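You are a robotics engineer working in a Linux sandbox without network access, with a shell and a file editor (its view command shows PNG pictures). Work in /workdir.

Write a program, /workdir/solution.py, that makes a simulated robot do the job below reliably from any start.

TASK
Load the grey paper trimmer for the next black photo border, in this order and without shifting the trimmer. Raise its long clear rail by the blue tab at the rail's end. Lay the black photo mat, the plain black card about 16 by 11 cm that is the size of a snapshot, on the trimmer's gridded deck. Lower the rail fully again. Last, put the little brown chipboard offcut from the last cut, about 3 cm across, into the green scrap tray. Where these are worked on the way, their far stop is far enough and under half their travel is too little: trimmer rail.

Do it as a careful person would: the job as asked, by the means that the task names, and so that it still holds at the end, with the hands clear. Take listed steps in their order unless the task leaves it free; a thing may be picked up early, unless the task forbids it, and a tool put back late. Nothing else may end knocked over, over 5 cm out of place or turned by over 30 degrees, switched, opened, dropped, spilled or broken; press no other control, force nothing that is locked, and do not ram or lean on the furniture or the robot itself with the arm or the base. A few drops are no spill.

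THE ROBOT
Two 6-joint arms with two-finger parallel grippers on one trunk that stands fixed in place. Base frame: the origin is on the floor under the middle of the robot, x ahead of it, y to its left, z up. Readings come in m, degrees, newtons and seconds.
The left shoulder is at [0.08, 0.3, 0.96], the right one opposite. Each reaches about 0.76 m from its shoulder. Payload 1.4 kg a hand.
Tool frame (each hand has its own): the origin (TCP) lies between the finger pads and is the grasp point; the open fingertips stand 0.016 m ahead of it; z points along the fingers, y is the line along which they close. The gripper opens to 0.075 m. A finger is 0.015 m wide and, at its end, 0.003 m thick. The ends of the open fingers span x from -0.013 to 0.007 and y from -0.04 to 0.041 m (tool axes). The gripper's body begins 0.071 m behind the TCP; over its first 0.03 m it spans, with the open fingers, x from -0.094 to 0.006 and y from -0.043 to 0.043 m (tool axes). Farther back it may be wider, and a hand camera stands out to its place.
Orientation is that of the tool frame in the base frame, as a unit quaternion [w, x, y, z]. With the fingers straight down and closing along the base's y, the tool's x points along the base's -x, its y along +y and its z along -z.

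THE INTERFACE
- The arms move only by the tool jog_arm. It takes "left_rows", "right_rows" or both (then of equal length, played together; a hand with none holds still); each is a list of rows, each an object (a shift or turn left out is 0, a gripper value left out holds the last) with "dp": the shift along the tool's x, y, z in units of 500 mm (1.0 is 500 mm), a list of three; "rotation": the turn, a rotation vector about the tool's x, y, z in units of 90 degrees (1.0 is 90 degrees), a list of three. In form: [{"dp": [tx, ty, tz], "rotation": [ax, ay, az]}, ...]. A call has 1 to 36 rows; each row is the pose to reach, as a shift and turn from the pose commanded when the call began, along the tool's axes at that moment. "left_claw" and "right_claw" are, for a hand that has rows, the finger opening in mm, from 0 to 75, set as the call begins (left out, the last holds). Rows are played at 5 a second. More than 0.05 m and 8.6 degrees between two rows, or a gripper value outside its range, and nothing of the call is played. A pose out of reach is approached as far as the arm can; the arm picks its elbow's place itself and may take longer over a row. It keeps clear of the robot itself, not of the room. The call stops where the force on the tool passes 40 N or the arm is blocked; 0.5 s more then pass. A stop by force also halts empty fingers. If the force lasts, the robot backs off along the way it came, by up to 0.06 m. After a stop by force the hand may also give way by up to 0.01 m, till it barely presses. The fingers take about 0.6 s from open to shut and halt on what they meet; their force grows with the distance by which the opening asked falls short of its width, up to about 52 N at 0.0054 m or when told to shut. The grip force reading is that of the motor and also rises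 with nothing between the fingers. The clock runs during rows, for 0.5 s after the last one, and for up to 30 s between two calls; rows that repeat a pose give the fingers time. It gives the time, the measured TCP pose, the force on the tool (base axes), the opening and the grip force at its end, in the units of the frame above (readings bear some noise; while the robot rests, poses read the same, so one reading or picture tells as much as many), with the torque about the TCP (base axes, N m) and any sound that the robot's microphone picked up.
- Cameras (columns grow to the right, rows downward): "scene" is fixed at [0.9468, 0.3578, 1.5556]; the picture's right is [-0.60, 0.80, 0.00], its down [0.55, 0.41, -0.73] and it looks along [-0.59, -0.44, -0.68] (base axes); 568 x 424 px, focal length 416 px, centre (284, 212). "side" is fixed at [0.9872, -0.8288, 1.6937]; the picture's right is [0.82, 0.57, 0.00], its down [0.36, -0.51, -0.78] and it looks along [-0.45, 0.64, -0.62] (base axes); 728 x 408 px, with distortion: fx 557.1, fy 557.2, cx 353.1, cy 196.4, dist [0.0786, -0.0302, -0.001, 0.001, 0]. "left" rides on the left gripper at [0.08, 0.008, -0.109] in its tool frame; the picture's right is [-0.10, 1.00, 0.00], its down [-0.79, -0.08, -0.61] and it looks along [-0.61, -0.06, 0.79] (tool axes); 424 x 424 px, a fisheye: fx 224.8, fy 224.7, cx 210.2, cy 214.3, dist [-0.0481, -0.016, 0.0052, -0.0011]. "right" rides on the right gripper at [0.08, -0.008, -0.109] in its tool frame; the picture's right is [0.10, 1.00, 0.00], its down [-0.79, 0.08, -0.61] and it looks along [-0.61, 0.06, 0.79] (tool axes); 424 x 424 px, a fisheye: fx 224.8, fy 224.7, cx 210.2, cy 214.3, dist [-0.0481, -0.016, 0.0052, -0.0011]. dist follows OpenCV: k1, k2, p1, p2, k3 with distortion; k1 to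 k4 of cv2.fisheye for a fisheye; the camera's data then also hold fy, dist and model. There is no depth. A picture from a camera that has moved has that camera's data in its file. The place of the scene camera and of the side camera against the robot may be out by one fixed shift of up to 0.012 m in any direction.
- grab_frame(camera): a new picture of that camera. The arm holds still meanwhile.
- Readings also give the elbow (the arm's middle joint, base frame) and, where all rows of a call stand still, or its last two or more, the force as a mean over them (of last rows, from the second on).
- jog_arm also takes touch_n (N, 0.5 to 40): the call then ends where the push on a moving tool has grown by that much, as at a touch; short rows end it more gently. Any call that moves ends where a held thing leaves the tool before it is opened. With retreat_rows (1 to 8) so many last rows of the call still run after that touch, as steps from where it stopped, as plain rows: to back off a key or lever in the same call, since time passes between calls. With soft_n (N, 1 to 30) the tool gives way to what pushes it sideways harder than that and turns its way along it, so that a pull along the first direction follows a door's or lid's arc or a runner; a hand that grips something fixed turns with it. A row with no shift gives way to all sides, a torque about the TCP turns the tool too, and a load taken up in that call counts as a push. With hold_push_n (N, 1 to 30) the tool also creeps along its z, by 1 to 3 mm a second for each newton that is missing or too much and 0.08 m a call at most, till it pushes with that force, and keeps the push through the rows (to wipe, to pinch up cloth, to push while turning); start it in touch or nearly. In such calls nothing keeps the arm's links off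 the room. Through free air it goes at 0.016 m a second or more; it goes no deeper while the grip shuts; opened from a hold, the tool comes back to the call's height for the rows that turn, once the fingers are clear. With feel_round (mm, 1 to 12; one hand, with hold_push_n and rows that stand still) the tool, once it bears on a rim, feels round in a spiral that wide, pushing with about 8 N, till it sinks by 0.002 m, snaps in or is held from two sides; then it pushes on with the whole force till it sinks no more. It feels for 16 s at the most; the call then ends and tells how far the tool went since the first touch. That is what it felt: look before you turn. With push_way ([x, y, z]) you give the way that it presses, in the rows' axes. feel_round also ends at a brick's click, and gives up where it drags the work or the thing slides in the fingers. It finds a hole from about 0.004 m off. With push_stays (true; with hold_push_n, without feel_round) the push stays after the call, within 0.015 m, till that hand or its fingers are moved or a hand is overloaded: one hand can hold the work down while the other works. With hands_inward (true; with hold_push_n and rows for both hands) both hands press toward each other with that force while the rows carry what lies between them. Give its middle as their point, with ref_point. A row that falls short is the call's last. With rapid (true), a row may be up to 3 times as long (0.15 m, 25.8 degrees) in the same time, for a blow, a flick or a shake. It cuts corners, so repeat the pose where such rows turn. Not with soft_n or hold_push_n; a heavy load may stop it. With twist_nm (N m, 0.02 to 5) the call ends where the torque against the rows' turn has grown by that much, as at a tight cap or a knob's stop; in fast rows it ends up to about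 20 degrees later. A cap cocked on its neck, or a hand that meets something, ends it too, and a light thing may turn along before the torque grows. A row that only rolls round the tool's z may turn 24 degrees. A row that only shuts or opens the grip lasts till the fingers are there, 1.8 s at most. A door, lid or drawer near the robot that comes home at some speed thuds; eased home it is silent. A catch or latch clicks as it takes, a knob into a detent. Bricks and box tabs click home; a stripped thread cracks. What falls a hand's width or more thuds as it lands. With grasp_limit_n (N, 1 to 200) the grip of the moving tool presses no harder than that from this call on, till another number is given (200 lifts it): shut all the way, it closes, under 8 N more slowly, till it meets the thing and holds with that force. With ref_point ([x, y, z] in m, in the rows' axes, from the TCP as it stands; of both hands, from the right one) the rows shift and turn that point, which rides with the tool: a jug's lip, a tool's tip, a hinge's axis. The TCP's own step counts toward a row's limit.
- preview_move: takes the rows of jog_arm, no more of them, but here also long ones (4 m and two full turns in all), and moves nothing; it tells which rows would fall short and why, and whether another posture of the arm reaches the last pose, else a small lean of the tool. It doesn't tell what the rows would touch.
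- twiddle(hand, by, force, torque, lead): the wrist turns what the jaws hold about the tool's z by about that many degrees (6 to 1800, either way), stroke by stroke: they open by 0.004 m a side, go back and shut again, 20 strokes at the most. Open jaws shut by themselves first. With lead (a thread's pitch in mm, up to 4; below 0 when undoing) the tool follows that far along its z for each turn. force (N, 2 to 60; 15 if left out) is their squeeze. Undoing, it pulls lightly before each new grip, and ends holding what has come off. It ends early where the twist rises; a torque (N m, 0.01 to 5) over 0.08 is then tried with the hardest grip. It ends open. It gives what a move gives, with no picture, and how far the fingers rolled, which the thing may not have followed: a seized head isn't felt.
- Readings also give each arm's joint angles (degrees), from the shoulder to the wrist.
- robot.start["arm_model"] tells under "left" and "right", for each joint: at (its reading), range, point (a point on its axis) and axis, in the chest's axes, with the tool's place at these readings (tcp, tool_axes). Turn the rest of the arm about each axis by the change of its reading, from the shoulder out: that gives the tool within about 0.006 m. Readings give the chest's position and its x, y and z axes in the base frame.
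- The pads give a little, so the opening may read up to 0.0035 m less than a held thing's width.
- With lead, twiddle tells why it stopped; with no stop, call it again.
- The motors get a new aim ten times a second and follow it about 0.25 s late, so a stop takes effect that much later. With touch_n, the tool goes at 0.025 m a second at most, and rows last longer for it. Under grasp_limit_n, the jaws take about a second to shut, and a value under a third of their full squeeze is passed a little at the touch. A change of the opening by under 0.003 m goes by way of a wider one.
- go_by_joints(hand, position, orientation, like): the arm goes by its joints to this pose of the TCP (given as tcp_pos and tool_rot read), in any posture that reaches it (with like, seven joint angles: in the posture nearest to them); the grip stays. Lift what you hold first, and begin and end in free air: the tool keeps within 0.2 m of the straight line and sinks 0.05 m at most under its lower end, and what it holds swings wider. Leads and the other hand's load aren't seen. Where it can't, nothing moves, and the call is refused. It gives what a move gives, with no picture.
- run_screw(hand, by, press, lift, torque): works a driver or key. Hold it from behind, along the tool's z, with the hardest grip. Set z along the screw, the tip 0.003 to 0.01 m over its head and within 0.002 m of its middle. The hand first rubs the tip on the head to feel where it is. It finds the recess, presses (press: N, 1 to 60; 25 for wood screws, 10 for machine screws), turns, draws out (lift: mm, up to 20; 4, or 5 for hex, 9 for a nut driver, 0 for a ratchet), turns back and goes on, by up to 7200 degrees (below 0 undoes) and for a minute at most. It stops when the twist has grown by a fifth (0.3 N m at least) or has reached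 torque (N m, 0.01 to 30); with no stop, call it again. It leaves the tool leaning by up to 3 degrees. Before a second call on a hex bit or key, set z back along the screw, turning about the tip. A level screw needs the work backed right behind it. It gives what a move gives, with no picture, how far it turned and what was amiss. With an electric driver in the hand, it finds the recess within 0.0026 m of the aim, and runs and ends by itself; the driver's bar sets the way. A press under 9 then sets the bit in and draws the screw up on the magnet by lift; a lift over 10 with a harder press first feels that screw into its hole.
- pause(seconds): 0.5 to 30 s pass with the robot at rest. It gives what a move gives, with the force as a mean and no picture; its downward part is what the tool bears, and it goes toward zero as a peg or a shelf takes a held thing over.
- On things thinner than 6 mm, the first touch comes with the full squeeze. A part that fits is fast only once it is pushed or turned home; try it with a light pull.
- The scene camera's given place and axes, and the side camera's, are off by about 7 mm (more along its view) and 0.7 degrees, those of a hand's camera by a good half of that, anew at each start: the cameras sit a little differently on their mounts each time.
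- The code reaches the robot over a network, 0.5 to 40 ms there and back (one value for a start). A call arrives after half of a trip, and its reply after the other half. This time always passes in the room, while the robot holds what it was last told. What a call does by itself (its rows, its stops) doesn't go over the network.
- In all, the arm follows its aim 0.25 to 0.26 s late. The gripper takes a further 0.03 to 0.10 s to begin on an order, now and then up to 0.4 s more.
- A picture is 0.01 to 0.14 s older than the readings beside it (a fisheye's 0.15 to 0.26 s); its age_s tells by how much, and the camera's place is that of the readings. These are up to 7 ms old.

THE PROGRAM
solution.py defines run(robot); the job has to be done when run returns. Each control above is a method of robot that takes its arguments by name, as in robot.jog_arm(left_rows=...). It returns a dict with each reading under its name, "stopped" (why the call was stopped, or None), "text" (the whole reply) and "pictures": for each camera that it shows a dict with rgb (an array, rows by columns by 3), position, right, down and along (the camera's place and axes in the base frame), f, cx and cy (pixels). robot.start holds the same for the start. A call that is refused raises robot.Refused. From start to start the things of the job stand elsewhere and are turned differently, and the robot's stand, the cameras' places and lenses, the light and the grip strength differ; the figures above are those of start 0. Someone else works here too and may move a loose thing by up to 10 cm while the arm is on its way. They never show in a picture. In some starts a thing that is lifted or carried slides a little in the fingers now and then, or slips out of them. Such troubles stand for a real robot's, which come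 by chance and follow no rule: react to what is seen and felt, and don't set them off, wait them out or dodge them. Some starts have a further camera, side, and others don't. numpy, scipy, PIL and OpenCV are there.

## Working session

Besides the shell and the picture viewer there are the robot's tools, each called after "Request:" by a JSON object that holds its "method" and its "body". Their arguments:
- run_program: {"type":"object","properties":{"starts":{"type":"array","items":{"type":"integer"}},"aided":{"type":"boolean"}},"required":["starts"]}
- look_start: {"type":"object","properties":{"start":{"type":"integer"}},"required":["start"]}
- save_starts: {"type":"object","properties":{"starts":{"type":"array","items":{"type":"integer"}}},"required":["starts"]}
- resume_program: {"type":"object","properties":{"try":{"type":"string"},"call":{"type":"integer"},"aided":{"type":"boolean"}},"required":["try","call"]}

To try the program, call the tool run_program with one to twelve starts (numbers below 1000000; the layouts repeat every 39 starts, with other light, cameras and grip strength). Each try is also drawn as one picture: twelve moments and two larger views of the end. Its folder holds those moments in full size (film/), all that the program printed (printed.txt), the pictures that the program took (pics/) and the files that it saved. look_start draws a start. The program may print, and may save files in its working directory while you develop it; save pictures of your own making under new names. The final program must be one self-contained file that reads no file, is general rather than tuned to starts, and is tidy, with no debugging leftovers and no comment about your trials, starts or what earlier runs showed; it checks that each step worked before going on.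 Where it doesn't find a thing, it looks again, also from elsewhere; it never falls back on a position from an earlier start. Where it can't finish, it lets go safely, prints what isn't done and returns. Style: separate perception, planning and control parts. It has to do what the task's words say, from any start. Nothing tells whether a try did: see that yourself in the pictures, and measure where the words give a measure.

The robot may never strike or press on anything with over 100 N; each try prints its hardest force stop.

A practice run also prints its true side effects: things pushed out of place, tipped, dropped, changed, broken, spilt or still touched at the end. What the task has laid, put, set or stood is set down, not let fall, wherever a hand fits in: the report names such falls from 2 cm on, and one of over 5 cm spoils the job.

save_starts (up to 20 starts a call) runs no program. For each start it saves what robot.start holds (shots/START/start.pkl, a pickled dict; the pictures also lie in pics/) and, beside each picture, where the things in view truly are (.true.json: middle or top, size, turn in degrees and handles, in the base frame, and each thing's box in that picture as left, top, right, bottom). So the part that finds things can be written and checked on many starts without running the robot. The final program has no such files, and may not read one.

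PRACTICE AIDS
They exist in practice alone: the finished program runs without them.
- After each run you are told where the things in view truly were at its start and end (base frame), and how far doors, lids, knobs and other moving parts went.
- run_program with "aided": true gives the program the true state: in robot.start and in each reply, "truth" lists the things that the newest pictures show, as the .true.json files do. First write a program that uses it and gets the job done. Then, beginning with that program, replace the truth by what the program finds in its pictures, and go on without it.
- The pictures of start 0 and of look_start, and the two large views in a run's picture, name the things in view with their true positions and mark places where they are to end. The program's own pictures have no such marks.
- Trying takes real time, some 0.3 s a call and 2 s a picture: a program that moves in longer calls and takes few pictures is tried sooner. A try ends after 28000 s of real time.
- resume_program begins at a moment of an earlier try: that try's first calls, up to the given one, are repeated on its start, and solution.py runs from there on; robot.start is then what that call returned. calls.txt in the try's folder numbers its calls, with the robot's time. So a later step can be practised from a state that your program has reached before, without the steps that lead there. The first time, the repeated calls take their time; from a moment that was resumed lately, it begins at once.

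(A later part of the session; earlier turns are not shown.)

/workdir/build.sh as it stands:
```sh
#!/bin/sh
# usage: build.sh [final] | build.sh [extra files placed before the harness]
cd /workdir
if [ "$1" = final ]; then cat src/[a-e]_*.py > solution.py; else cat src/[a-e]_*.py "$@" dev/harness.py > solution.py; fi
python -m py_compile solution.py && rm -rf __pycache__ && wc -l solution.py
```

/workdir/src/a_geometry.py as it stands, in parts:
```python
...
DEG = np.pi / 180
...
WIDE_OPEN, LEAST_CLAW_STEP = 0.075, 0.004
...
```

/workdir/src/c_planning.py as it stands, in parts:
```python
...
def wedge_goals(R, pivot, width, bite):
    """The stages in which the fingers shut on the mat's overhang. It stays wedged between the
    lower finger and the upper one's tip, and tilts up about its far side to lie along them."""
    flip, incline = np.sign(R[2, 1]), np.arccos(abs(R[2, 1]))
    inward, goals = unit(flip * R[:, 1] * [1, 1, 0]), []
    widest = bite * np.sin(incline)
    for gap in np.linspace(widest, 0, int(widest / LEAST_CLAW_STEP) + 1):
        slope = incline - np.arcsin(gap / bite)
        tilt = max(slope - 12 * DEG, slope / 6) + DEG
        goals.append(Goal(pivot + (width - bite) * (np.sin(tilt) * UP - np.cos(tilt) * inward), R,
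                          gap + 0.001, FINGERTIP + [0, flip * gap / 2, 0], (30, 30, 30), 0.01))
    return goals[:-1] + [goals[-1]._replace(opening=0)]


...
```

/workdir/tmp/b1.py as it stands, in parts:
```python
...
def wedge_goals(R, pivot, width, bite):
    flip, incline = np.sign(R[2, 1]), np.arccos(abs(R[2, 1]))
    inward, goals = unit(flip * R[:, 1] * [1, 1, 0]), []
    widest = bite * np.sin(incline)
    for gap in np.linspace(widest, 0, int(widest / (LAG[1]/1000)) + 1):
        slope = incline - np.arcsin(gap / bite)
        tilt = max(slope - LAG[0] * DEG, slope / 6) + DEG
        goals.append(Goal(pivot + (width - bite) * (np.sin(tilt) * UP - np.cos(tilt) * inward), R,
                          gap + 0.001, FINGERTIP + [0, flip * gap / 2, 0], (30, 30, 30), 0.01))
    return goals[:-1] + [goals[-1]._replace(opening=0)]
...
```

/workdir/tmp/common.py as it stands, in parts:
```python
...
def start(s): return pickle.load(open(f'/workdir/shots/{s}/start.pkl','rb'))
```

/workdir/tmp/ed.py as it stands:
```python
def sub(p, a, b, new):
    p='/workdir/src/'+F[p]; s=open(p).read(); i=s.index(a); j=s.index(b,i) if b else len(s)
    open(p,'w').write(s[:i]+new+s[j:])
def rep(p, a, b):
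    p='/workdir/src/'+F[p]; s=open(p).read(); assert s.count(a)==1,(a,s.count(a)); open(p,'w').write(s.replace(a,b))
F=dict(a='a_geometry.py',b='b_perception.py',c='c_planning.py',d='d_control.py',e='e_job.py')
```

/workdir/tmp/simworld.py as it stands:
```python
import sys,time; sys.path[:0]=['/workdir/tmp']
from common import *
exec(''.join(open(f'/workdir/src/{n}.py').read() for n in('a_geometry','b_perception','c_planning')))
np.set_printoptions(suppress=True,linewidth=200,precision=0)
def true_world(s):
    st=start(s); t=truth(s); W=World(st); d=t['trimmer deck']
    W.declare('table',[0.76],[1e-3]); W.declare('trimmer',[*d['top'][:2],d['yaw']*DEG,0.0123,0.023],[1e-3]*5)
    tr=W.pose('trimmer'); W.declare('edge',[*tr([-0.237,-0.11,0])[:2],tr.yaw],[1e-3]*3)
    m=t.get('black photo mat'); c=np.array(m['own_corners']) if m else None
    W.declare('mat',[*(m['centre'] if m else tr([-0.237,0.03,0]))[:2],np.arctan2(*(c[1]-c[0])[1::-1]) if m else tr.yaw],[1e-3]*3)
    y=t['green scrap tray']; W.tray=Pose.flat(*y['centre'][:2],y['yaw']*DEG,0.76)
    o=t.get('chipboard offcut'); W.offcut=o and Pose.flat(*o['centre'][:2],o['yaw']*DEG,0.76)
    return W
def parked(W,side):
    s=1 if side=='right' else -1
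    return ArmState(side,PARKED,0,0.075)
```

```bash
cd /workdir; cat src/b_perception.py | sed -n 1,330p
```

```text
# ======================================================================================
# Perception
# ======================================================================================

# Points of an outline: where they lie, which way the outline runs there, which way is
# out, the change of colour on the way out, and whether it is a thin line or a border.
Edges = namedtuple("Edges", "points along outward colour thin")

# What the readings say of an arm: its joints, the side on which each joint's slack
# lies, and the finger opening.
ArmState = namedtuple("ArmState", "side q slack opening")

BRIGHTER, DARKER, LESS_BLUE = (0.45, 0.35, 0.2), (-0.45, -0.35, -0.2), (1.0, 0.0, -1.0)

# Degrees of likeness to the offcut, which are contrasts along its outline.
MAYBE_OFFCUT, SURELY_OFFCUT = 0.031, 0.043


def edge(a, b, outward, colour, thin=False, spacing=0.005):
    a, b = np.array(a, float), np.array(b, float)
    n = max(3, int(np.linalg.norm(b - a) / spacing))
    rows = [np.tile(value, (n, 1)) for value in (unit(b - a), unit(outward), colour)]
    return Edges(np.linspace(a, b, n + 2)[1:-1], *rows, np.full(n, thin))


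def joined(parts):
    return Edges(*map(np.concatenate, zip(*parts)))


def picked(edges, keep):
    return Edges(*(field[keep] for field in edges))


def outline(corners, colours):
    """The sides of an anticlockwise polygon, with one change of colour for each."""
    sides = zip(corners, np.roll(corners, -1, 0), colours)
    return joined([edge(a, b, cross(b - a, UP), colour) for a, b, colour in sides])


def deck_edges():
    colours = [(0, -0.3, -0.7), (0.3, 0, -1), (0, -1, 0), DARKER]
    return joined([outline(rectangle(DECK_X, DECK_Y), colours),
                   outline(rectangle(LABEL_X, LABEL_Y), [BRIGHTER] * 4)])


def tab_edges():
    return outline(rectangle(TAB_X, TAB_Y, TAB_Z[1]), [LESS_BLUE] * 4)


def grid_edges():
    return joined([edge([-0.09, y, 0], [0.045, y, 0], [0, 1, 0], BRIGHTER, True, 0.012)
                   for y in INCH_LINES_Y])


def mat_edges():
    edges = outline(centred_rectangle(MAT_SIZE), [BRIGHTER] * 4)
    edges.points[:, 2] = 0.0003 + MAT_BOW * (1 - (2 * edges.points[:, 0] / MAT_SIZE[0]) ** 2)
    return edges


def finger_edges(opening):
    """The fingers' outer contours as the hand camera sees them."""
    profile = np.array([[4.0, 15], [5.5, 6.3], [7.6, -5.2], [10.8, -15.5], [16.8, -30]]) / 1000
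    parts = []
    for side in (-1, 1):
        points = [[0.004, FINGERTIP[1] + side * (opening / 2 + t), z] for t, z in profile]
        parts += [edge(a, b, [0, side, 0], BRIGHTER, spacing=0.002)
                  for a, b in zip(points, points[1:])]
    return joined(parts)


def sample(image, pixels, interpolation=cv2.INTER_LINEAR):
    """The image's values at a two-dimensional array of pixel positions."""
    pixels = np.nan_to_num(pixels).clip(-9, 9999).astype(np.float32)
    return cv2.remap(image, pixels[..., 0], pixels[..., 1], interpolation)


def chroma(rgb):
    return -np.diff(np.log(rgb), axis=-1)


class View:
    """One picture, with its lens, its camera's pose and the state of the arm."""

    def __init__(self, name, picture, arm_state):
        self.name, self.arm = name, arm_state
        axes = np.column_stack([picture["right"], picture["down"], picture["along"]])
        self.stated = Pose(picture["position"], Rotation.from_matrix(axes).as_matrix())
        self.pose = self.stated
        self.focal = np.array([picture["f"], picture.get("fy", picture["f"])])
        self.centre = np.array([picture["cx"], picture["cy"]]) - 0.5
        self.fisheye = picture.get("model") == "fisheye"
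        self.dist = np.r_[picture.get("dist", []), np.zeros(5)]
        self.on_hand = name in SIDES
        self.spheres, self.confirmed = [], []
        self.free = np.zeros(picture["rgb"].shape[:2], np.uint8)
        self.free[3:-3, 3:-3] = 1
        if self.fisheye:
            rows, columns = np.indices(self.free.shape)
            radius = np.hypot(columns - self.centre[0], rows - self.centre[1])
            self.free[radius > self.focal[0]] = 0
        rgb = picture["rgb"].astype(np.float32) + 1
        self.rgb = rgb / np.float32(np.percentile(rgb[self.free > 0].mean(-1), 75))
        self.tones = cv2.GaussianBlur(np.sqrt(0.45 * self.rgb + 0.01), (0, 0), 0.8)
        hues = chroma(self.rgb[(self.free > 0) & (self.rgb[..., 0] > 0.5)])
        warmth = hues.sum(1) * (hues[:, 1] > 0)
        self.wood = np.median(hues[warmth >= 0.6 * np.percentile(warmth, 90)], axis=0)

    def unlike_wood(self, rgb):
        """How far colours are from that of the wood, which is also the chipboard's."""
        return np.linalg.norm(chroma(rgb) - self.wood, axis=-1) + (rgb[..., 0] < 0.3)

    def pixels(self, points):
        """Where points given in the camera's frame appear."""
        k, xy, depth = self.dist, points[..., :2], points[..., 2:]
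        if self.fisheye:
            r = np.linalg.norm(xy, axis=-1, keepdims=True) + 1e-12
            a = np.arctan2(r, depth)
            xy = xy / r * a * np.polyval([k[3], k[2], k[1], k[0], 1], np.minimum(a * a, 2))
        else:
            xy = (xy / np.maximum(depth, 1e-3)).clip(-3, 3)
            r2 = np.minimum((xy * xy).sum(-1, keepdims=True), 1)
            tangential = np.array([k[3], k[2]])
            xy = (xy * (np.polyval([k[4], k[1], k[0], 1], r2) + 2 * (xy @ tangential)[..., None])
                  + r2 * tangential)
        return xy * self.focal + self.centre

    def project(self, points):
        return self.pixels(self.pose.local(points))

    def hide_own_gripper(self, mount):
        half = self.arm.opening / 2
        finger = np.array([[0.005, half - 0.001, 0.018], [0.005, half + 0.005, 0.018],
                           [0.009, half + 0.028, -0.06], [-0.02, half + 0.043, -0.06],
                           [-0.04, half + 0.035, -0.07], [-0.045, half - 0.007, -0.06]])
        cover = np.zeros_like(self.free)
        for side in (-1, 1):
            corners = self.pixels(mount.local(finger * [1, side, 1])).astype(np.int32)
            cv2.fillConvexPoly(cover, cv2.convexHull(corners), 1)
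        left, top = (self.centre + self.focal * [-0.46, 0.34]).astype(int)
        cover[top:, left:left + int(self.focal[0])] = 1
        self.free[cv2.dilate(cover, np.ones((9, 9), np.uint8)) > 0] = 0

    def sees(self, points):
        """Which points of a two-dimensional array are in view and not behind the robot."""
        seen = sample(self.free, self.project(points), cv2.INTER_NEAREST) > 0
        eye = self.pose.p
        rays = points - eye + 1e-9
        first, second = (BEAM_LOW - 0.003 - eye) / rays, (BEAM_HIGH + 0.003 - eye) / rays
        enters, leaves = np.minimum(first, second).max(-1), np.maximum(first, second).min(-1)
        seen &= ~((enters < leaves) & (enters < 1) & (leaves > 0))
        directions = unit(rays)
        for centre, radius in self.spheres:
            offset = centre - eye
            seen &= offset @ offset - (directions @ offset) ** 2 > radius ** 2
        return seen

    def colours(self, points):
        """The colours at a two-dimensional array of points, and where they can be seen."""
        return sample(self.rgb, self.project(points)).clip(0.01), self.sees(points)


class World:
    """A joint estimate, with its covariance, of the things' places and of the errors in
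    the arm's readings and the cameras' mounts. Each picture refines all of it."""

    def __init__(self, start):
        self.kinematics = {side: Kinematics(start, side) for side in SIDES}
        self.mounts = {side: read_pose(start, side).inverse()
                       @ View(side, start["pictures"][side], None).stated for side in SIDES}
        self.x, self.covariance, self.slots = np.zeros(0), np.zeros((0, 0)), {}
        self.rail_angle = 0.0
        self.mat_on_deck = False
        self.tray = self.offcut = None
        for side in SIDES:
            self.declare((side, "offsets"), np.zeros(6), [0.012, 0.02, 0.02, 0.035, 0.03, 0.03])
            self.declare((side, "sag"), np.zeros(6), [1e-5, 0.002, 0.002, 0.01, 0.01, 0.005])
            self.declare((side, "slack"), np.zeros(6), [0.003, 0.001, 0.001, 0.001, 0.002, 0.004])
            self.declare((side, "base"), np.zeros(6), [0.007] * 3 + [0.015] * 3)
            self.declare((side, "mount"), np.zeros(6), [0.002] * 3 + [0.004] * 3)
        for camera in ("scene", "side"):
            self.declare(camera, np.zeros(6), [0.006] * 3 + [0.007] * 3)
        self.declare("table", [start["chest position"][2] - 0.2], [0.02])

    def declare(self, name, value, sigma):
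        """Add an unknown, or forget all that was known of it."""
        if name not in self.slots:
            self.slots[name] = slice(len(self.x), len(self.x) + len(value))
            self.x = np.pad(self.x, (0, len(value)))
            self.covariance = np.pad(self.covariance, (0, len(value)))
        slot = self.slots[name]
        self.x[slot] = value
        self.covariance[slot, :] = self.covariance[:, slot] = 0
        self.loosen(name, sigma)

    def enter(self, name, value, sigma, views):
        """Take a thing in at a guessed place, if one of the views bears the guess out."""
        trial = copy.deepcopy(self)
        trial.declare(name, value, sigma)
        confirmed = any([trial.absorb(view, [name]) for view in views])
        if confirmed:
            self.x, self.covariance, self.slots = trial.x, trial.covariance, trial.slots
        return confirmed

    def loosen(self, name, sigma):
        self.covariance[self.slots[name], self.slots[name]] += np.diag(np.square(sigma))

    def over_trimmer(self, point):
        return outside(self.pose("trimmer").local(point), BASE_X, BASE_Y) < 0

    def ground(self, point):
        """The point of the table or of the deck that lies under a point."""
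        return np.r_[point[:2], self.table_z + DECK_HEIGHT * self.over_trimmer(point)]

    def expect_mat(self, pose):
        self.mat_on_deck = self.over_trimmer(pose.p)
        self.declare("mat", [*pose.p[:2], pose.yaw], [0.006, 0.006, 0.05])

    def value(self, name, x=None):
        return (self.x if x is None else x)[self.slots[name]]

    @property
    def table_z(self):
        return self.value("table")[0]

    def pose(self, name, x=None):
        """Where the trimmer, the mat or the table's edge (y into the table) lies."""
        value, table_z = self.value(name, x), self.value("table", x)[0]
        pose = Pose.flat(*value[:3], table_z)
        if name == "trimmer":
            return pose @ Pose(value[3] * UP, turn([value[4], 0, 0]))
        if name == "mat" and self.mat_on_deck:
            deck = self.pose("trimmer", x)
            return deck @ Pose.flat(*deck.local(pose.p)[:2], pose.yaw - deck.yaw)
        return pose

    def corrected(self, side, q, slack=0.0, x=None):
        """Where the tool truly is at these joint readings, where they say that it is, and a
        point on each joint's axis."""
        offsets, sag, play, base = (self.value((side, name), x)
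                                    for name in ("offsets", "sag", "slack", "base"))
        tool, points, jacobian = self.kinematics[side].chain(q)
        torque = self.kinematics[side].weight_torques(tool, points, jacobian)
        twist = jacobian @ (offsets + torque * sag + slack * play) + base
        twist[:3] += cross(base[3:], tool.p - points[0])
        return tool.nudged(twist), tool, points

    def tool(self, state, x=None):
        return self.corrected(state.side, state.q, state.slack, x)[0]

    def mount(self, side, x=None):
        return self.mounts[side].nudged(self.value((side, "mount"), x))

    def camera(self, view, x=None):
        if not view.on_hand:
            return view.stated.nudged(self.value(view.name, x))
        return self.tool(view.arm, x).nudged(self.value("wobble", x)) @ self.mount(view.name, x)

    def place_camera(self, view):
        if view.on_hand:
            self.declare("wobble", np.zeros(6), [0.0008] * 3 + [0.003] * 3)
        view.pose = self.camera(view)

    def edges_of(self, name, view):
        if name == "fingers":
            return finger_edges(view.arm.opening)
        if name == "mat":
            edges = mat_edges()
        elif name == "edge":
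            edges = edge([-0.3, 0, 0], [0.5, 0, 0], [0, -1, 0], DARKER, spacing=0.008)
        else:
            edges = joined([deck_edges()] + [tab_edges()] * bool(self.rail_angle == 0)
                           + [grid_edges()] * view.on_hand)
        points = self.pose(name)(edges.points)
        keep = view.sees(points[None])[0]
        if name == "edge":
            keep &= np.abs(self.pose("trimmer").local(points)[:, 0]) > 0.14
        if name != "mat" and "mat" in self.slots:
            keep &= (np.abs(self.pose("mat").local(points)[:, :2]) > MAT_SIZE / 2 + 0.01).any(1)
        return picked(edges, keep)

    def fit(self, view, names):
        """The estimate that best explains these things' outlines in the picture, or None."""
        self.place_camera(view)
        bodies = {name: self.edges_of(name, view) for name in names}
        bodies = {name: edges for name, edges in bodies.items() if len(edges.points) >= 10}
        return OutlineFit(self, view, bodies).best() if bodies else None

    def absorb(self, view, names):
        """Refine the estimate by a picture. Gives the things that were where expected."""
        names = [name for name in names if name in self.slots or name == "fingers"]
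        while fit := self.fit(view, names):
            names = list(fit.agreement)
            worst = min(names, key=fit.agreement.get)
            if fit.agreement[worst] > 0.5:
                self.x, self.covariance = fit.x, fit.covariance
                view.pose = self.camera(view)
                return names
            names.remove(worst)
        return []


Fit = namedtuple("Fit", "x covariance score agreement")


class OutlineFit:
    """Moves a World's estimate until the outlines of some things meet a picture's edges."""

    def __init__(self, world, view, bodies):
        self.world, self.view, self.bodies = world, view, bodies
        self.edges = joined(bodies.values())
        self.owner = np.repeat(list(bodies), [len(e.points) for e in bodies.values()])
        self.pixels = self.project(world.x)
        along = self.project(world.x, "along") - self.pixels
        outward = self.project(world.x, "outward") - self.pixels
        normals = unit(along)[:, ::-1] * [-1, 1]
        across = (normals * outward).sum(1)
        self.normals = normals * np.sign(across)[:, None]
        resolved = np.abs(across) > np.where(self.edges.thin, 0.5, 0.12)
        self.weights = np.linalg.norm(along, axis=1).clip(0.2, 1) * resolved
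        steps = [self.project(world.x + 1e-6 * e) - self.pixels for e in np.eye(len(world.x))]
        self.slopes = np.stack(steps, -1) / 1e-6
        self.jacobian = np.einsum("pi,pin->pn", self.normals, self.slopes)

    def project(self, x, millimetre_step=None):
        camera, pixels = self.world.camera(self.view, x), []
        for name, edges in self.bodies.items():
            points = edges.points
            if millimetre_step:
                points = points + 0.001 * getattr(edges, millimetre_step)
```

```bash
cd /workdir; ls | head -30; ls -d */04[1-5]* 2>/dev/null | head -20; cat tmp/lg.sh; cat dev/harness.py | head -80
```

```text
build.sh
dev
pics
runs
shots
solution.py
src
start0
tmp
runs/041_start1051
runs/041_start171
runs/041_start2053
runs/041_start3056
runs/041_start4057
runs/041_start5058
runs/041_start6059
runs/041_start7061
runs/042_start45
runs/043_start5058
runs/044_start5058
runs/045_start7061
#!/bin/sh
# lg.sh RUNDIR from to
awk -v a=$2 -v b=$3 '{n=substr($0,2,3)+0; if ((n>=a && n<=b) || $0 !~ /^\[/) print}' /workdir/runs/$1/log.txt | sed -e 's/  */ /g' -e "s/'//g" -e 's/\[ /[/g' | cut -c1-${4:-150}


# ---------------------------------------------------------------- dev harness
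import pickle as _pk, time as _time, traceback as _tb, sys as _sys, copy as _copy
np.set_printoptions(suppress=True, linewidth=200, precision=1)
_LOG = open("log.txt", "w"); _S = dict(n=0, t=0, truth={}, views=[], worker=None)
def log(*a): print(f"[{_S['n']:3d} {_S['t']:5.0f}]", *a, file=_LOG, flush=True)
def _where():
    f = _sys._getframe(2); names = []
    while f and f.f_code.co_name != "run": names.append(f.f_code.co_name); f = f.f_back
    return ">".join(n for n in names[::-1] if n not in ("play", "go", "_w", "<listcomp>", "follow", "accomplish", "<lambda>", "advance_mat", "mat_lies_on_deck", "offcut_lies_in_tray"))[-40:]
class _Robot:
    def __init__(s, r): s.r = r; s.start = r.start; s.Refused = r.Refused
    def __getattr__(s, name):
        def _w(**kw):
            out = getattr(s.r, name)(**kw); _S['n'] += 1; _S['t'] = out.get('t', _S['t']); _S['last'] = out
            if name == "grab_frame": _S['pic'] = out['pictures'][kw['camera']]
            if name == "grab_frame" and out.get('truth'):
                for t in out['truth']:
                    if t['name'] in ("trimmer rail", "black photo mat", "chipboard offcut", "trimmer deck", "green scrap tray"):
                        d = {k: t[k] for k in ("centre", "top", "now", "yaw", "top_z", "tilt") if k in t and not (k == "centre" and "now" in t)}
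                        if 'own_corners' in t:
                            c = np.array(t['own_corners']); d['yaw'] = round(float(np.degrees(np.arctan2(*(c[1]-c[0])[1::-1])))); d['cz'] = [round((z-0.76)*1000) for z in c[:, 2].tolist()]
                        if _S['truth'].get(t['name']) != d: _S['truth'][t['name']] = d; log("   TRUE", t['name'], d)
            return out
        return _w
_conclude = Arm.conclude
def _c(self, reply, command):
    aim = self.aim; ok = _conclude(self, reply, command); W = _S['worker'].world
    e = (self.kinematics.forward(self.q)(FINGERTIP) - self.kinematics.forward(aim)(FINGERTIP)) * 1e3
    tip = W.tool(self.state)(FINGERTIP)
    if "trimmer" in W.slots: T = W.pose("trimmer"); T = Pose.flat(*T.p[:2], T.yaw, W.table_z); tip = T.local(tip); e = e @ T.R
    log(_where(), self.side[0], "tip", tip * 1e3, "miss", e, "F", reply[self.side + "_force"], "w", round(self.opening * 1e3, 1), reply[self.side + "_grip_force"], "" if ok else "STOP " + str(reply["stopped"]) + str(np.degrees(self.q)) + " ".join(l for l in reply["text"].split("\n") if not l.startswith(("left_", "right_", "t:", "chest", "truth")))[:600])
    return ok
Arm.conclude = _c
_absorb = World.absorb
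def _a(self, view, names):
    b = view.on_hand and "trimmer" in self.slots and self.pose("trimmer").local(self.tool(view.arm)(FINGERTIP))
    r = _absorb(self, view, names)
    log("   absorb", view.name, "".join(n[0] for n in names), "->", "".join(n[0] for n in r), "" if b is False else (self.pose("trimmer").local(self.tool(view.arm)(FINGERTIP)) - b) * 1e3)
    return r
World.absorb = _a
_picture = Worker.picture
def _p(self, camera):
    v = _picture(self, camera); W = self.world
    _S['views'].append(dict(n=_S['n'], where=_where(), name=camera, pic=_S['pic'], arm=v.arm and tuple(v.arm), spheres=v.spheres, truth=dict(_S['truth']),
        world={k: (("P", x.p, x.R) if isinstance(x, Pose) else _copy.deepcopy(x)) for k, x in vars(W).items() if k not in ("kinematics", "mounts")}))
    return v
Worker.picture = _p
_back = Worker.back_off
def _b(self): log("SETBACK", _sys.exc_info()[1]); _back(self)
Worker.back_off = _b
_init = Worker.__init__
def _i(self, robot): _init(self, robot); _S['worker'] = self
Worker.__init__ = _i
def _fmt(r):
    if isinstance(r, Pose):
        T = _S['worker'].world.pose("trimmer"); return f"P{T.local(r.p)[:2]*1e3} {(r.yaw-T.yaw)/DEG:.0f}"
    if isinstance(r, Goal): return f"G{-np.degrees(np.arcsin(r.R[2,2])):.0f}"
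    if isinstance(r, (tuple, list)) and len(r) > 5: return _fmt(r[:1]) + f"..{len(r)}"
    if isinstance(r, (tuple, list)) and len(r) < 6: return "(" + ", ".join(map(_fmt, r)) + ")"
    if isinstance(r, (float, np.floating)): return f"{r:.3f}"
    return str(r)[:40].replace("\n", "")
def _spy(name):
    f = globals()[name]
    def _w(*a, **k):
        t0 = _time.process_time(); r = f(*a, **k); log("  ", name, "=>", _fmt(r), f"{_time.process_time()-t0:.1f}s"); return r
    globals()[name] = _w
for _n in [n for n in list(globals()) if n.startswith(("find_", "measure_", "plan_", "offcut_cand")) and n not in ("plan_swing", "plan_slide", "find_offcut")]: _spy(_n)
_run = run
def run(robot):
    t0 = _time.process_time()
    try: _run(_Robot(robot))
    except Exception: log(_tb.format_exc()); print(_tb.format_exc()[-600:])
    log("END cpu", round(_time.process_time() - t0))
    _pk.dump(dict(start={k: v for k, v in robot.start.items()}, views=_S['views']), open("views.pkl", "wb"))
```

```bash
cd /workdir/runs; for d in 038_* 041_*; do echo -n "$d: "; grep -E "plan_pinch => \(|SETBACK" $d/log.txt | sed -E 's/.*plan_pinch => .*\(G([0-9-]+), G.*/p\1/; s/.*SETBACK/ SB/' | tr '\n' ' '; echo; done; ../tmp/lg.sh 041_start7061 128 156 170
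```

```text
038_start132: p22 p32  SB the mat cannot be slid to the table's edge p32  SB the mat cannot be slid to the table's edge p12 
038_start42: p43 p43 
038_start43: p52 p52 
038_start44: p52 p52 
038_start45: p43 p43 
038_start48: p24 p24 
038_start49: p34 p43 
038_start99: p43 p43 
041_start1051: p43 p43 
041_start171: p48 p22 
041_start2053: p52 p43 
041_start3056: p43 p43 
041_start4057: p52 p52 
041_start5058: p52 p52  SB the fingers missed the mat p52 p52 
041_start6059: p43 p43 
041_start7061: p52 p52  SB the fingers missed the mat p52 p52  SB the fingers missed the offcut 
[129 368] measure_rail => 0.009 0.2s
[130 376] locate_tray>look_at>travel l tip [-309.6 294.4 96.8] miss [-2.1 -1.5 -3. ] F [-1.3, -0.1, 0.7] w 74.7 0.1 
[131 376] absorb left tmef -> tf [-0.2 -0.2 -0.1]
[133 376] find_tray => True 0.8s
[133 376] find_offcut_in_tray => False 0.1s
[134 380] pick_offcut>locate_offcut>look_at>travel l tip [-293.8 156.8 77.5] miss [0.1 -0.3 0.1] F [4.2, -0.5, -0.2] w 74.7 0.1 
[135 380] absorb left tmef -> tmef [-0.1 0. -0.1]
[135 380] offcut_candidates => ((0.085, P[-267.2 176.4] 55), (0.028, P[-334.5 164.7] 135)) 1.3s
[136 384] offcut>inspect_for_offcut>look_at>travel l tip [-278.6 162.7 65.2] miss [-1. -1.7 0.2] F [-4.5, 0.1, 0.2] w 74.7 0.1 
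[137 384] absorb left tmef -> tmf [0.1 -0. -0.1]
[137 384] offcut_candidates => ((0.081, P[-266.1 173.9] 54)) 0.7s
[138 388] offcut>inspect_for_offcut>look_at>travel l tip [-283. 171.5 63.7] miss [-1. 0.7 -1.1] F [2.6, -0.1, -0.7] w 74.7 0.0 
[139 388] absorb left tmef -> tef [-0.1 -0.1 -0. ]
[139 388] offcut_candidates => ((0.087, P[-265.8 175.6] 57)) 1.3s
[139 388] plan_pick => (1.080, [0.1 0.8 1.4 0.9 1.6 0.3], G90) 1.0s
[140 394] cut>pick_offcut>hover_over_offcut>travel l tip [-264.3 175. 49.4] miss [0.9 -0.1 1.3] F [-2.6, -0.7, -0.1] w 74.7 0.0 
[141 394] absorb left tmef -> tmf [0. -0.1 -0.1]
[141 394] offcut_candidates => ((0.077, P[-266.2 173.8] 54)) 0.7s
[142 397] bin_offcut>pick_offcut>grip l tip [-264.8 175.4 49.1] miss [0.5 0.3 1.1] F [0.0, 0.5, 0.1] w 26.6 0.1 
[143 400] bin_offcut>pick_offcut>approach>trace l tip [-266.8 173.3 19.4] miss [-0. -1.6 0.1] F [-1.7, 0.0, 1.7] w 26.6 0.1 
[144 402] bin_offcut>pick_offcut>approach>trace l tip [-265.7 172.5 -0.2] miss [-0.1 -2.2 -0.1] F [-0.8, 0.5, 2.8] w 26.6 0.1 
[145 403] bin_offcut>pick_offcut>trace l tip [-266.7 173.9 -0.2] miss [-0.5 -1.6 -0.2] F [-0.6, -0.1, 3.4] w 26.6 0.0 
[146 406] bin_offcut>pick_offcut>grip l tip [-266.1 173.8 1. ] miss [-0.1 -1.5 1. ] F [-1.7, 0.2, 4.7] w 0.0 12.7 
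[146 406] SETBACK the fingers missed the offcut
[148 410] _b>back_off l tip [-266.5 173.2 40.2] miss [-0.7 -0.2 -0.7] F [5.2, -0.1, -2.8] w 0.0 12.5 
[149 412] _b>back_off l tip [-266.6 172.3 68.2] miss [-0.5 -0.2 -1.9] F [0.6, -0.5, -1.2] w 0.0 12.4 
[150 414] locate_tray>look_at>travel l tip [-303.3 295.3 102. ] miss [-1.1 -0.7 1.7] F [-2.3, 0.0, 0.2] w 0.0 12.8 
[151 416] locate_tray>look_at>grip l tip [-303.3 295.4 101.9] miss [-1.2 -0.6 1.6] F [-4.3, -0.1, 0.2] w 75.1 0.0 
[152 416] absorb left tmef -> tf [-0.1 -0.1 -0. ]
[154 416] find_tray => True 1.1s
[154 416] find_offcut_in_tray => False 0.1s
[155 421] pick_offcut>locate_offcut>look_at>travel l tip [-294.1 155.4 77.3] miss [1. 0.2 -0.7] F [2.9, 0.6, -0.3] w 75.1 0.2 
[156 421] absorb left tmef -> tmef [-0.1 0. -0. ]
[156 421] offcut_candidates => ((0.086, P[-269.1 173.8] 65), (0.032, P[-301. 152.] 105)) 1.9s
```

```bash
cd /workdir/tmp; cat > e1.py <<'EOF'
from ed import *
rep('c','''    lower finger and the upper one's tip, and tilts up about its far side to lie along them."""
''','''    lower finger and the upper one's tip, and tilts up about its far side. Beyond a moderate
    tilt it would slide off, so it is bent for the rest of the fingers' incline."""
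''')
rep('c','''    widest = bite * np.sin(incline)
    for gap in np.linspace(widest, 0, int(widest / LEAST_CLAW_STEP) + 1):
        slope = incline - np.arcsin(gap / bite)
        tilt = max(slope - 12 * DEG, slope / 6) + DEG
''','''    widest, bend = bite * np.sin(incline), max(incline - 22 * DEG, 12 * DEG)
    for gap in np.linspace(widest, 0, np.clip(int(widest / LEAST_CLAW_STEP), 1, 3) + 1):
        slope = incline - np.arcsin(gap / bite)
        tilt = max(slope - bend, slope / 6) + DEG
''')
EOF
python e1.py; cd ..; ./build.sh; cd tmp; timeout 560 python t_all.py 0 1 2 6 8 10 11 15 21 27 2>&1 | cut -c1-230
```

```text
1912 solution.py
0: slide2 inc43 pathTrue carry flip1 held[52.  1. 32.] maxinc19 maxc0 top62 low27 dir-19 [(13, 113), (72, 47), (72, 49)] 23s rail32 rail30 open26 lean0 el54
1: slide2 inc43 pathTrue carry flip1 held[35.  1. 47.] maxinc21 maxc0 top54 low28 dir1 [(14, 136), (72, 88), (72, 89)] 20s rail42 rail43 open26 lean0 el134
2: slide2 inc52 pathTrue carry flip1 held[19.  1. 48.] maxinc24 maxc0 top64 low27 dir1 [(13, 125), (72, 69), (72, 71)] 33s rail41 rail42 open26 lean0 el79
6: slide2 inc34 pathTrue carry flip1 held[19.  1. 45.] maxinc27 maxc0 top54 low27 dir92 [(27, 49), (72, 67), (72, 61)] 12s rail73 rail80 open26 lean0 el140
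8: slide2 inc24 pathTrue carry flip1 held[ 2.  1. 43.] maxinc20 maxc0 top48 low26 dir1 [(13, 119), (72, 59), (72, 61)] 11s rail29 rail26 open26 lean19 el44
10: slide2 inc43 pathTrue carry flip1 held[ 2.  1. 46.] maxinc18 maxc0 top52 low28 dir1 [(13, 132), (72, 83), (72, 84)] 17s rail38 rail40 open26 lean0 el86
11: slide2 inc43 pathTrue carry flip1 held[ 2.  1. 46.] maxinc20 maxc0 top54 low27 dir1 [(13, 123), (72, 66), (72, 68)] 17s rail37 rail38 open26 lean0 el91
15: slide2 inc24 pathTrue carry flip-1 held[-34.   1.  52.] maxinc68 maxc0 top94 low27 dir-78 [(34, 80), (72, 102), (72, 96)] 296s rail67 rail76 open26 lean0 el130
21: slide2 inc34 pathTrue carry flip1 held[19.  1. 45.] maxinc19 maxc0 top49 low28 dir92 [(19, 47), (72, 68), (72, 62)] 13s rail56 rail65 open26 lean0 el120
27: slide2 inc52 pathTrue carry flip1 held[19.  1. 48.] maxinc24 maxc0 top65 low27 dir1 [(13, 125), (72, 70), (72, 71)] 46s rail41 rail42 open26 lean0 el124
```

```bash
cd /workdir; cat src/b_perception.py | sed -n 330,644p
```

```text
                points = points + 0.001 * getattr(edges, millimetre_step)
            if name == "fingers":
                points = self.world.mount(self.view.name, x).local(points)
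            else:
                points = camera.local(self.world.pose(name, x)(points))
            pixels.append(self.view.pixels(points))
        return np.concatenate(pixels)

    def best(self):
        variance = ((self.jacobian @ self.world.covariance) * self.jacobian).sum(1)
        seeds = [self.world.x] + (self.likely_seeds() if np.percentile(variance, 85) > 9 else [])
        return max(map(self.refine, seeds), key=lambda fit: fit.score)

    def likely_seeds(self, count=6):
        """Random draws from the estimate whose outlines lie best on the blurred picture."""
        root = np.linalg.cholesky(self.world.covariance + 1e-14 * np.eye(len(self.world.x)))
        draws = 1.3 * np.random.default_rng(0).normal(size=(4000, len(root))) @ root.T
        use = np.flatnonzero(~self.edges.thin)[::2]
        pixels = self.pixels[use] + np.tensordot(draws, self.slopes[use], (1, 2))
        blurred, step = cv2.GaussianBlur(self.view.tones, (0, 0), 2), 3 * self.normals[use]
        change = sample(blurred, pixels + step) - sample(blurred, pixels - step)
        scores = (change * self.edges.colour[use]).sum(-1).clip(-0.03, 0.08) @ self.weights[use]
        return list(self.world.x + draws[np.argsort(-scores)[:count]])

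    def offsets(self, x, reach):
        """How far out the picture's edge lies from each point, and whether there is one."""
        steps = np.arange(-reach - 2, reach + 2.01, 0.5)
        pixels = self.project(x)[:, None] + self.normals[:, None] * steps[:, None]
        tone = (sample(self.view.tones, pixels) * self.edges.colour[:, None]).sum(-1)
        border = tone[:, 4:-2] - tone[:, 2:-4]
        line = np.minimum(tone[:, 6:], tone[:, :-6]) - tone[:, 3:-3]
        strength, steps = np.where(self.edges.thin[:, None], 2 * line, border), steps[3:-3]
        peak = np.argmax(strength * np.exp(-0.5 * (steps / reach) ** 2), 1)
        inner = peak.clip(1, len(steps) - 2)
        before, top, after = (strength[np.arange(len(peak)), inner + i] for i in (-1, 0, 1))
        between = (0.5 * (before - after) / (before - 2 * top + after - 1e-9)).clip(-1, 1)
        return steps[inner] + 0.5 * between, (peak == inner) & (top > 0.01)

    def refine(self, x):
        prior, J = np.linalg.inv(self.world.covariance), self.jacobian
        for reach in (8, 5, 3, 2):
            offsets, found = self.offsets(x, reach)
            noise, step = max(reach / 4, 0.6), np.zeros_like(x)
            for _ in range(4):
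                trust = found * self.weights / (1 + ((offsets - J @ step) / noise) ** 2) ** 2
                weighted = J.T * (0.2 * trust / noise ** 2)
                information = weighted @ J + prior
                step = np.linalg.solve(information, weighted @ offsets - prior @ (x - self.world.x))
            x = x + step
        offsets, found = self.offsets(x, 3)
        agrees = self.weights * (found & (np.abs(offsets) < 1.2))
        agreement = {name: agrees[self.owner == name].sum()
                     / (self.weights[self.owner == name].sum() + 1e-9) for name in self.bodies}
        surprise = (x - self.world.x) @ prior @ (x - self.world.x)
        covariance = np.linalg.inv(information)
        return Fit(x, (covariance + covariance.T) / 2, agrees.sum() - 0.3 * surprise, agreement)


class Plan:
    """A square map of a level plane, on which flat shapes are matched."""

    def __init__(self, centre, z, radius, cell):
        ticks = cell * np.arange(-round(radius / cell), round(radius / cell) + 1)
        x, y = np.meshgrid(centre[0] + ticks, centre[1] + ticks)
        self.points, self.cell = np.stack([x, y, np.full_like(x, z)], -1), cell

    def vote(self, views, test):
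        """From 1, where the colour passes the test in all views, to -1; 0 where unseen."""
        total = count = np.zeros(self.points.shape[:2])
        for view in views:
            rgb, seen = view.colours(self.points)
            total, count = total + seen * (2.0 * test(rgb) - 1), count + seen
        return (total / np.maximum(count, 1)).astype(np.float32)

    def stencils(self, size, yaw, rim):
        """Averaging kernels for the inside of a rectangle and for a band round it."""
        half = int((np.hypot(*size) / 2 + 1.5 * rim) / self.cell) + 1
        x, y = np.meshgrid(*[self.cell * np.arange(-half, half + 1)] * 2)
        c, s = np.cos(yaw), np.sin(yaw)
        out = np.maximum(np.abs(c * x + s * y) - size[0] / 2, np.abs(c * y - s * x) - size[1] / 2)
        return [(m / m.sum()).astype(np.float32) for m in (out < 0, (out > 0) & (out < rim))]

    def rectangles(self, votes, size, rim, count=1):
        """The rectangles best filled with votes and free of them round about: (score, pose)."""
        yaws, scores = np.arange(0, 180, 4) * DEG, []
        for yaw in yaws:
            inside, band = self.stencils(size, yaw, rim)
            scores.append(cv2.filter2D(votes, -1, (inside - band) / 2,
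                                       borderType=cv2.BORDER_CONSTANT))
        return self.peaks(np.array(scores), yaws, count, min(size) / 2)

    def peaks(self, scores, yaws, count, apart):
        best, found = scores.max(0), []
        for _ in range(count):
            cell = np.unravel_index(np.argmax(best), best.shape)
            x, y, z = self.points[cell]
            found.append((best[cell], Pose.flat(x, y, yaws[np.argmax(scores[:, *cell])], z)))
            best[np.linalg.norm(self.points - [x, y, z], axis=-1) < apart] = -np.inf
        return found


def is_grid(rgb):
    light = np.log(rgb.mean(-1))
    pattern = cv2.blur(np.abs(light - cv2.blur(light, (3, 3))), (5, 5))
    smooth = cv2.blur(rgb, (3, 3))
    return (smooth.max(-1) < 1.28 * smooth.min(-1)) & (light > -0.7) & (pattern > 0.008)


def is_black(rgb):
    return rgb.max(-1) < 0.42


def is_green(rgb):
    red, green, blue = np.moveaxis(rgb, -1, 0)
    return (green > 1.17 * red) & (blue > 0.7 * green) & (blue < 1.1 * green) & (green > 0.2)


def find_trimmer(world, views):
    """Enter the trimmer into the estimate, if one of the views shows it."""
    plan = Plan([0.4, 0.0], world.table_z + DECK_HEIGHT, 0.75, 0.004)
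    size, sigma = [np.ptp(DECK_X), np.ptp(DECK_Y)], [0.012, 0.012, 0.05, 0.001, 0.015]
    trial, trials = copy.deepcopy(world), []
    for _, guess in plan.rectangles(plan.vote(views, is_grid), size, 0.03, count=2):
        for yaw in (guess.yaw, guess.yaw + np.pi):
            value = [*guess.p[:2], yaw, DECK_HEIGHT, 0.0]
            trial.declare("trimmer", value, sigma)
            fits = [trial.fit(view, ["trimmer"]) for view in views]
            trials.append((sum(fit.score for fit in fits if fit), value))
    return world.enter("trimmer", max(trials)[1], sigma, views)


def find_mat(world, views):
    """Enter the mat into the estimate, if the views show a black card of just its size.
    The farther that lies from where the mat is expected, the more clearly it has to show."""
    plan = Plan(world.pose("trimmer").p, world.table_z + DECK_HEIGHT / 2, 0.55, 0.003)
    trial, best, best_merit = copy.deepcopy(world), None, 13
    for score, guess in plan.rectangles(plan.vote(views, is_black), MAT_SIZE, 0.015, count=4):
        trial.expect_mat(guess)
        distance = np.linalg.norm(guess.p - world.pose("mat").p) if "mat" in world.slots else 0
        for fit in (trial.fit(view, ["mat"]) for view in views if score > 0.35):
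            is_mat = fit and (fit.agreement["mat"] > 0.75 or score > 0.8)
            if is_mat and (merit := fit.score - 50 * distance) > best_merit:
                best, best_merit = guess, merit
    if best:
        world.expect_mat(best)
        for view in views:
            world.absorb(view, ["mat"])
    return bool(best)


def mat_has_gone(world, views):
    """Whether the views show part of the mat's expected place uncovered."""
    mat = world.pose("mat")
    plan = Plan(mat.p, mat.p[2], 0.1, 0.003)
    inside = outside(mat.local(plan.points), *spans(MAT_SIZE)) < -0.006
    return (plan.vote(views, is_black)[inside] < 0).mean() > 0.05


def find_table_edge(world, views):
    """Enter the table's edge on the side of the rail's tab into the estimate."""
    trimmer, mat = world.pose("trimmer"), world.pose("mat")
    lengths, depths = np.arange(-0.3, 0.6, 0.01), np.arange(-0.4, 0.03, 0.002)
    grid = np.stack([*np.meshgrid(lengths, depths), np.zeros((len(depths), len(lengths)))], -1)
    trials = []
    for yaw in trimmer.yaw + np.arange(-25, 25.1, 0.5) * DEG:
        frame = Pose.flat(*mat.p[:2], yaw, world.table_z)
        total = count = 0
        for view in views:
            rgb, seen = view.colours(frame(grid))
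            wood = (rgb[..., 0] > 1.2 * rgb[..., 2]) & (rgb[..., 1] > rgb[..., 2])
            light, usable = np.log(rgb.mean(-1)), seen[4:] & seen[:-4]
            rise = (light[4:] - light[:-4]).clip(-0.2, 0.2) / 0.2
            total, count = total + (rise * usable * wood[4:]).sum(1), count + usable.sum(1)
        scores = total / (count + 20)
        trials.append((scores.max(), *frame([0, depths[scores.argmax() + 2], 0])[:2], yaw))
    return world.enter("edge", max(trials)[1:], [0.005, 0.005, 0.015], views)


def find_tray(world, views):
    """Enter the tray where its outline, as each view would see it, is green."""
    plan = Plan(world.pose("trimmer").p, world.table_z + TRAY_HEIGHT / 2, 0.7, 0.004)
    score, guess = plan.rectangles(plan.vote(views, is_green), TRAY_SIZE + 0.01, 0.02)[0]
    if score < 0.5:
        return False
    plan = Plan(guess.p, guess.p[2], 0.15, 0.001)
    votes = [plan.vote([view], is_green) for view in views]
    corners = np.vstack([centred_rectangle(TRAY_SIZE, z) for z in (0, TRAY_HEIGHT)])

    def cover(value):
        box, total = Pose.flat(*value, world.table_z)(corners), 0
        for view, vote in zip(views, votes):
            eye = view.pose.p
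            shadow = eye + (box - eye) * ((guess.p[2] - eye[2]) / (box[:, 2:] - eye[2]))
            cells = ((shadow - plan.points[0, 0])[:, :2] / plan.cell).clip(-999, 999)
            hull = cv2.convexHull(np.round(cells * 16).astype(np.int32))
            covered = cv2.fillConvexPoly(np.zeros(vote.shape, np.uint8), hull, 1, shift=4)
            total += vote[covered > 0].sum()
        return total

    value = np.array([*guess.p[:2], guess.yaw])
    for step in (4, 4, 4, 2, 2, 1, 1):
        moves = np.array(list(itertools.product((0, -step, step), repeat=3))) * [0.001, 0.001, DEG]
        value = max(value + moves, key=cover)
    world.tray = Pose.flat(*value, world.table_z)
    return True


def tab_contrasts(view, tabs):
    """For each set of the tab's corners, how much bluer and darker it is than all round it."""
    tint, contrasts = np.log(view.tones) @ np.float32([-1.25, 0, 1]), np.zeros(len(tabs))
    for i in np.flatnonzero(view.sees(tabs).all(1)):
        hull = cv2.convexHull(view.project(tabs[i]).astype(np.float32))[:, 0]
        sides, middle = np.roll(hull, -1, 0) - hull, hull.mean(0)
        rim = hull + np.linspace(0.1, 0.9, 5)[:, None, None] * sides
        inner = sample(tint, middle + 0.6 * (rim - middle)).mean(0)
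        outer = sample(tint, rim + 2.5 * unit(sides[:, ::-1] * [1, -1])).mean(0)
        lengths = np.linalg.norm(sides, axis=1)
        contrasts[i] = np.tanh((inner - outer) / 0.12) @ lengths / lengths.sum()
    return contrasts.clip(0)


def measure_rail(world, views):
    """The rail's angle, or None. All views tell roughly where its tab is, the first exactly."""
    trimmer, angles = world.pose("trimmer"), np.arange(-2, 103, 0.2) * DEG
    corners = np.vstack([rectangle(TAB_X, TAB_Y, z) for z in TAB_Z])
    tabs = np.array([rail_pose(trimmer, angle)(corners) for angle in angles])
    near, *far = (tab_contrasts(view, tabs) for view in views)
    scores = near + cv2.dilate(np.array(far), np.ones((1, 15))).mean(0) + 0.1 * np.mean(far, 0)
    best = np.flatnonzero(scores > scores.max() - 0.1)
    return angles[best[np.abs(best - scores.argmax()) < 15]].mean() if scores.max() > 0.6 else None


def offcut_stencils(cell, yaw):
    """For each side of the offcut, a kernel that gives how much lighter it is outside than
    the shading across the offcut's inside would have it."""
    half = int(0.019 / cell)
    points = np.stack(np.meshgrid(*[cell * np.arange(-half, half + 1)] * 2), -1)
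    corners, kernels, inside = OFFCUT_OUTLINE @ turn(yaw * UP)[:2, :2].T, [], True
    for a, b in zip(corners, np.roll(corners, -1, 0)):
        along = (points - (a + b) / 2) @ unit(b - a)
        out = (points - a) @ (unit(b - a)[::-1] * [1, -1])
        length = (0.5 + (0.46 * np.linalg.norm(b - a) - np.abs(along)) / cell).clip(0, 1)
        outer, inner = (length * np.exp(-0.5 * ((out - at) / 0.0007) ** 2)
                        for at in (0.0018, -0.0007))
        kernels.append(outer / outer.sum() - inner / inner.sum())
        inside &= out < -0.0015
    shading = np.zeros_like(points)
    shading[inside] = np.linalg.pinv(points[inside]).T
    return [np.float32(kernel - shading @ np.tensordot(kernel, points)) for kernel in kernels]


def offcut_likeness(plan, view, yaws):
    """How much each place of a plan looks like the offcut, for each of its turns. On the wood,
    whose colour it shares, all four sides have to show round a plain inside; on
    anything else its colour tells."""
    def mean(image, width):
        return cv2.blur(image.astype(np.float32), (int(width / plan.cell) | 1,) * 2)

    def spread(image, width):
        return np.sqrt(np.abs(mean(image ** 2, width) - mean(image, width) ** 2))

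    rgb = view.colours(plan.points)[0]
    brown = view.unlike_wood(mean(rgb, 0.003)) < 0.15
    light = np.log(rgb @ np.float32([0.6, 0.4, 0]))
    doubt = (0.5 * (view.unlike_wood(mean(rgb, 0.009)) - 0.03).clip(0)
             + 0.2 * mean(~brown, 0.025)
             + (spread(light - mean(light, 0.005), 0.007) - 0.015).clip(0)
             + 0.1 * (spread(light, 0.025) - 0.15).clip(0))
    for yaw in yaws:
        kernels = offcut_stencils(plan.cell, yaw)
        sides = 0.15 * np.tanh([cv2.filter2D(light, -1, kernel) / 0.15 for kernel in kernels])
        inside, band = plan.stencils(OFFCUT_SIZE, yaw, 0.012)
        on_wood = 0.3 * sides.min(0) + 0.7 * sides.mean(0) - doubt
        elsewhere = 0.25 * (cv2.filter2D(brown.astype(np.float32), -1, inside - 2 * band) - 0.5)
        yield cv2.dilate(np.maximum(on_wood, elsewhere), np.ones((3, 3), np.uint8))


def offcut_candidates(world, views, centre, radius, count=1):
    """The places on the table that look most like the offcut: (likeness, pose)."""
    cell, step = (0.001, 10 * DEG) if radius > 0.05 else (0.0005, 3 * DEG)
    plan = Plan(centre, world.ground(centre)[2] + OFFCUT_THICKNESS / 2, radius + 0.012, cell)
    yaws = np.arange(0, np.pi, step)
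    on_table = world.pose("edge").local(plan.points)[..., 1] > 0
    total, weights = np.zeros((len(yaws), *on_table.shape), np.float32), 0.1
    for view in views:
        seen, rays = np.float32(view.sees(plan.points) & on_table), view.pose.p - plan.points
        sharpness = (0.045 * rays[..., 2] / np.linalg.norm(rays, axis=-1) ** 3).clip(0, 1)
        whole = cv2.blur(seen, (int(0.025 / cell),) * 2, borderType=cv2.BORDER_CONSTANT) > 0.93
        for layer, likeness in zip(total, offcut_likeness(plan, view, yaws)):
            layer += sharpness * whole * likeness
        weights = weights + sharpness * whole
    return plan.peaks(total / weights, yaws, count, 0.02)


def find_offcut(world, views, near, radius=0.025, least=SURELY_OFFCUT):
    """Enter the offcut, if the views show it near a point."""
    likeness, pose = offcut_candidates(world, views, near, radius)[0]
    if likeness > least:
        world.offcut = Pose(world.ground(pose.p), pose.R)
    return likeness > least


def find_offcut_in_tray(world, views):
    """Whether a view shows a brown patch of the offcut's size on the tray's floor."""
    plan = Plan(world.tray.p, world.table_z + TRAY_FLOOR, 0.12, 0.001)
    on_floor = outside(world.tray.local(plan.points), *spans(TRAY_SIZE)) < 0.002
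    for view in views:
        rgb, seen = view.colours(plan.points)
        brown = seen & (view.unlike_wood(cv2.blur(rgb, (3, 3))) < 0.23)
        count, patches = cv2.connectedComponents(np.uint8(brown))
        for patch in (patches == label for label in range(1, count)):
            area = patch.sum() * plan.cell ** 2
            if 0.35 < area / OFFCUT_SIZE.prod() < 2 and on_floor[patch].all():
                return True
    return False
```

```bash
cd /workdir; cat build.sh; cat > tmp/noside.py <<'EOF'
_run2 = run
def run(robot):
    robot.start["pictures"].pop("side", None)
    _run2(robot)
EOF
./build.sh tmp/noside.py; tail -8 solution.py
```

```text
#!/bin/sh
# usage: build.sh [final] | build.sh [extra files placed before the harness]
cd /workdir
if [ "$1" = final ]; then cat src/[a-e]_*.py > solution.py; else cat src/[a-e]_*.py "$@" dev/harness.py > solution.py; fi
python -m py_compile solution.py && rm -rf __pycache__ && wc -l solution.py
1916 solution.py
for _n in [n for n in list(globals()) if n.startswith(("find_", "measure_", "plan_", "offcut_cand")) and n not in ("plan_swing", "plan_slide", "find_offcut")]: _spy(_n)
_run = run
def run(robot):
    t0 = _time.process_time()
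    try: _run(_Robot(robot))
    except Exception: log(_tb.format_exc()); print(_tb.format_exc()[-600:])
    log("END cpu", round(_time.process_time() - t0))
    _pk.dump(dict(start={k: v for k, v in robot.start.items()}, views=_S['views']), open("views.pkl", "wb"))
```

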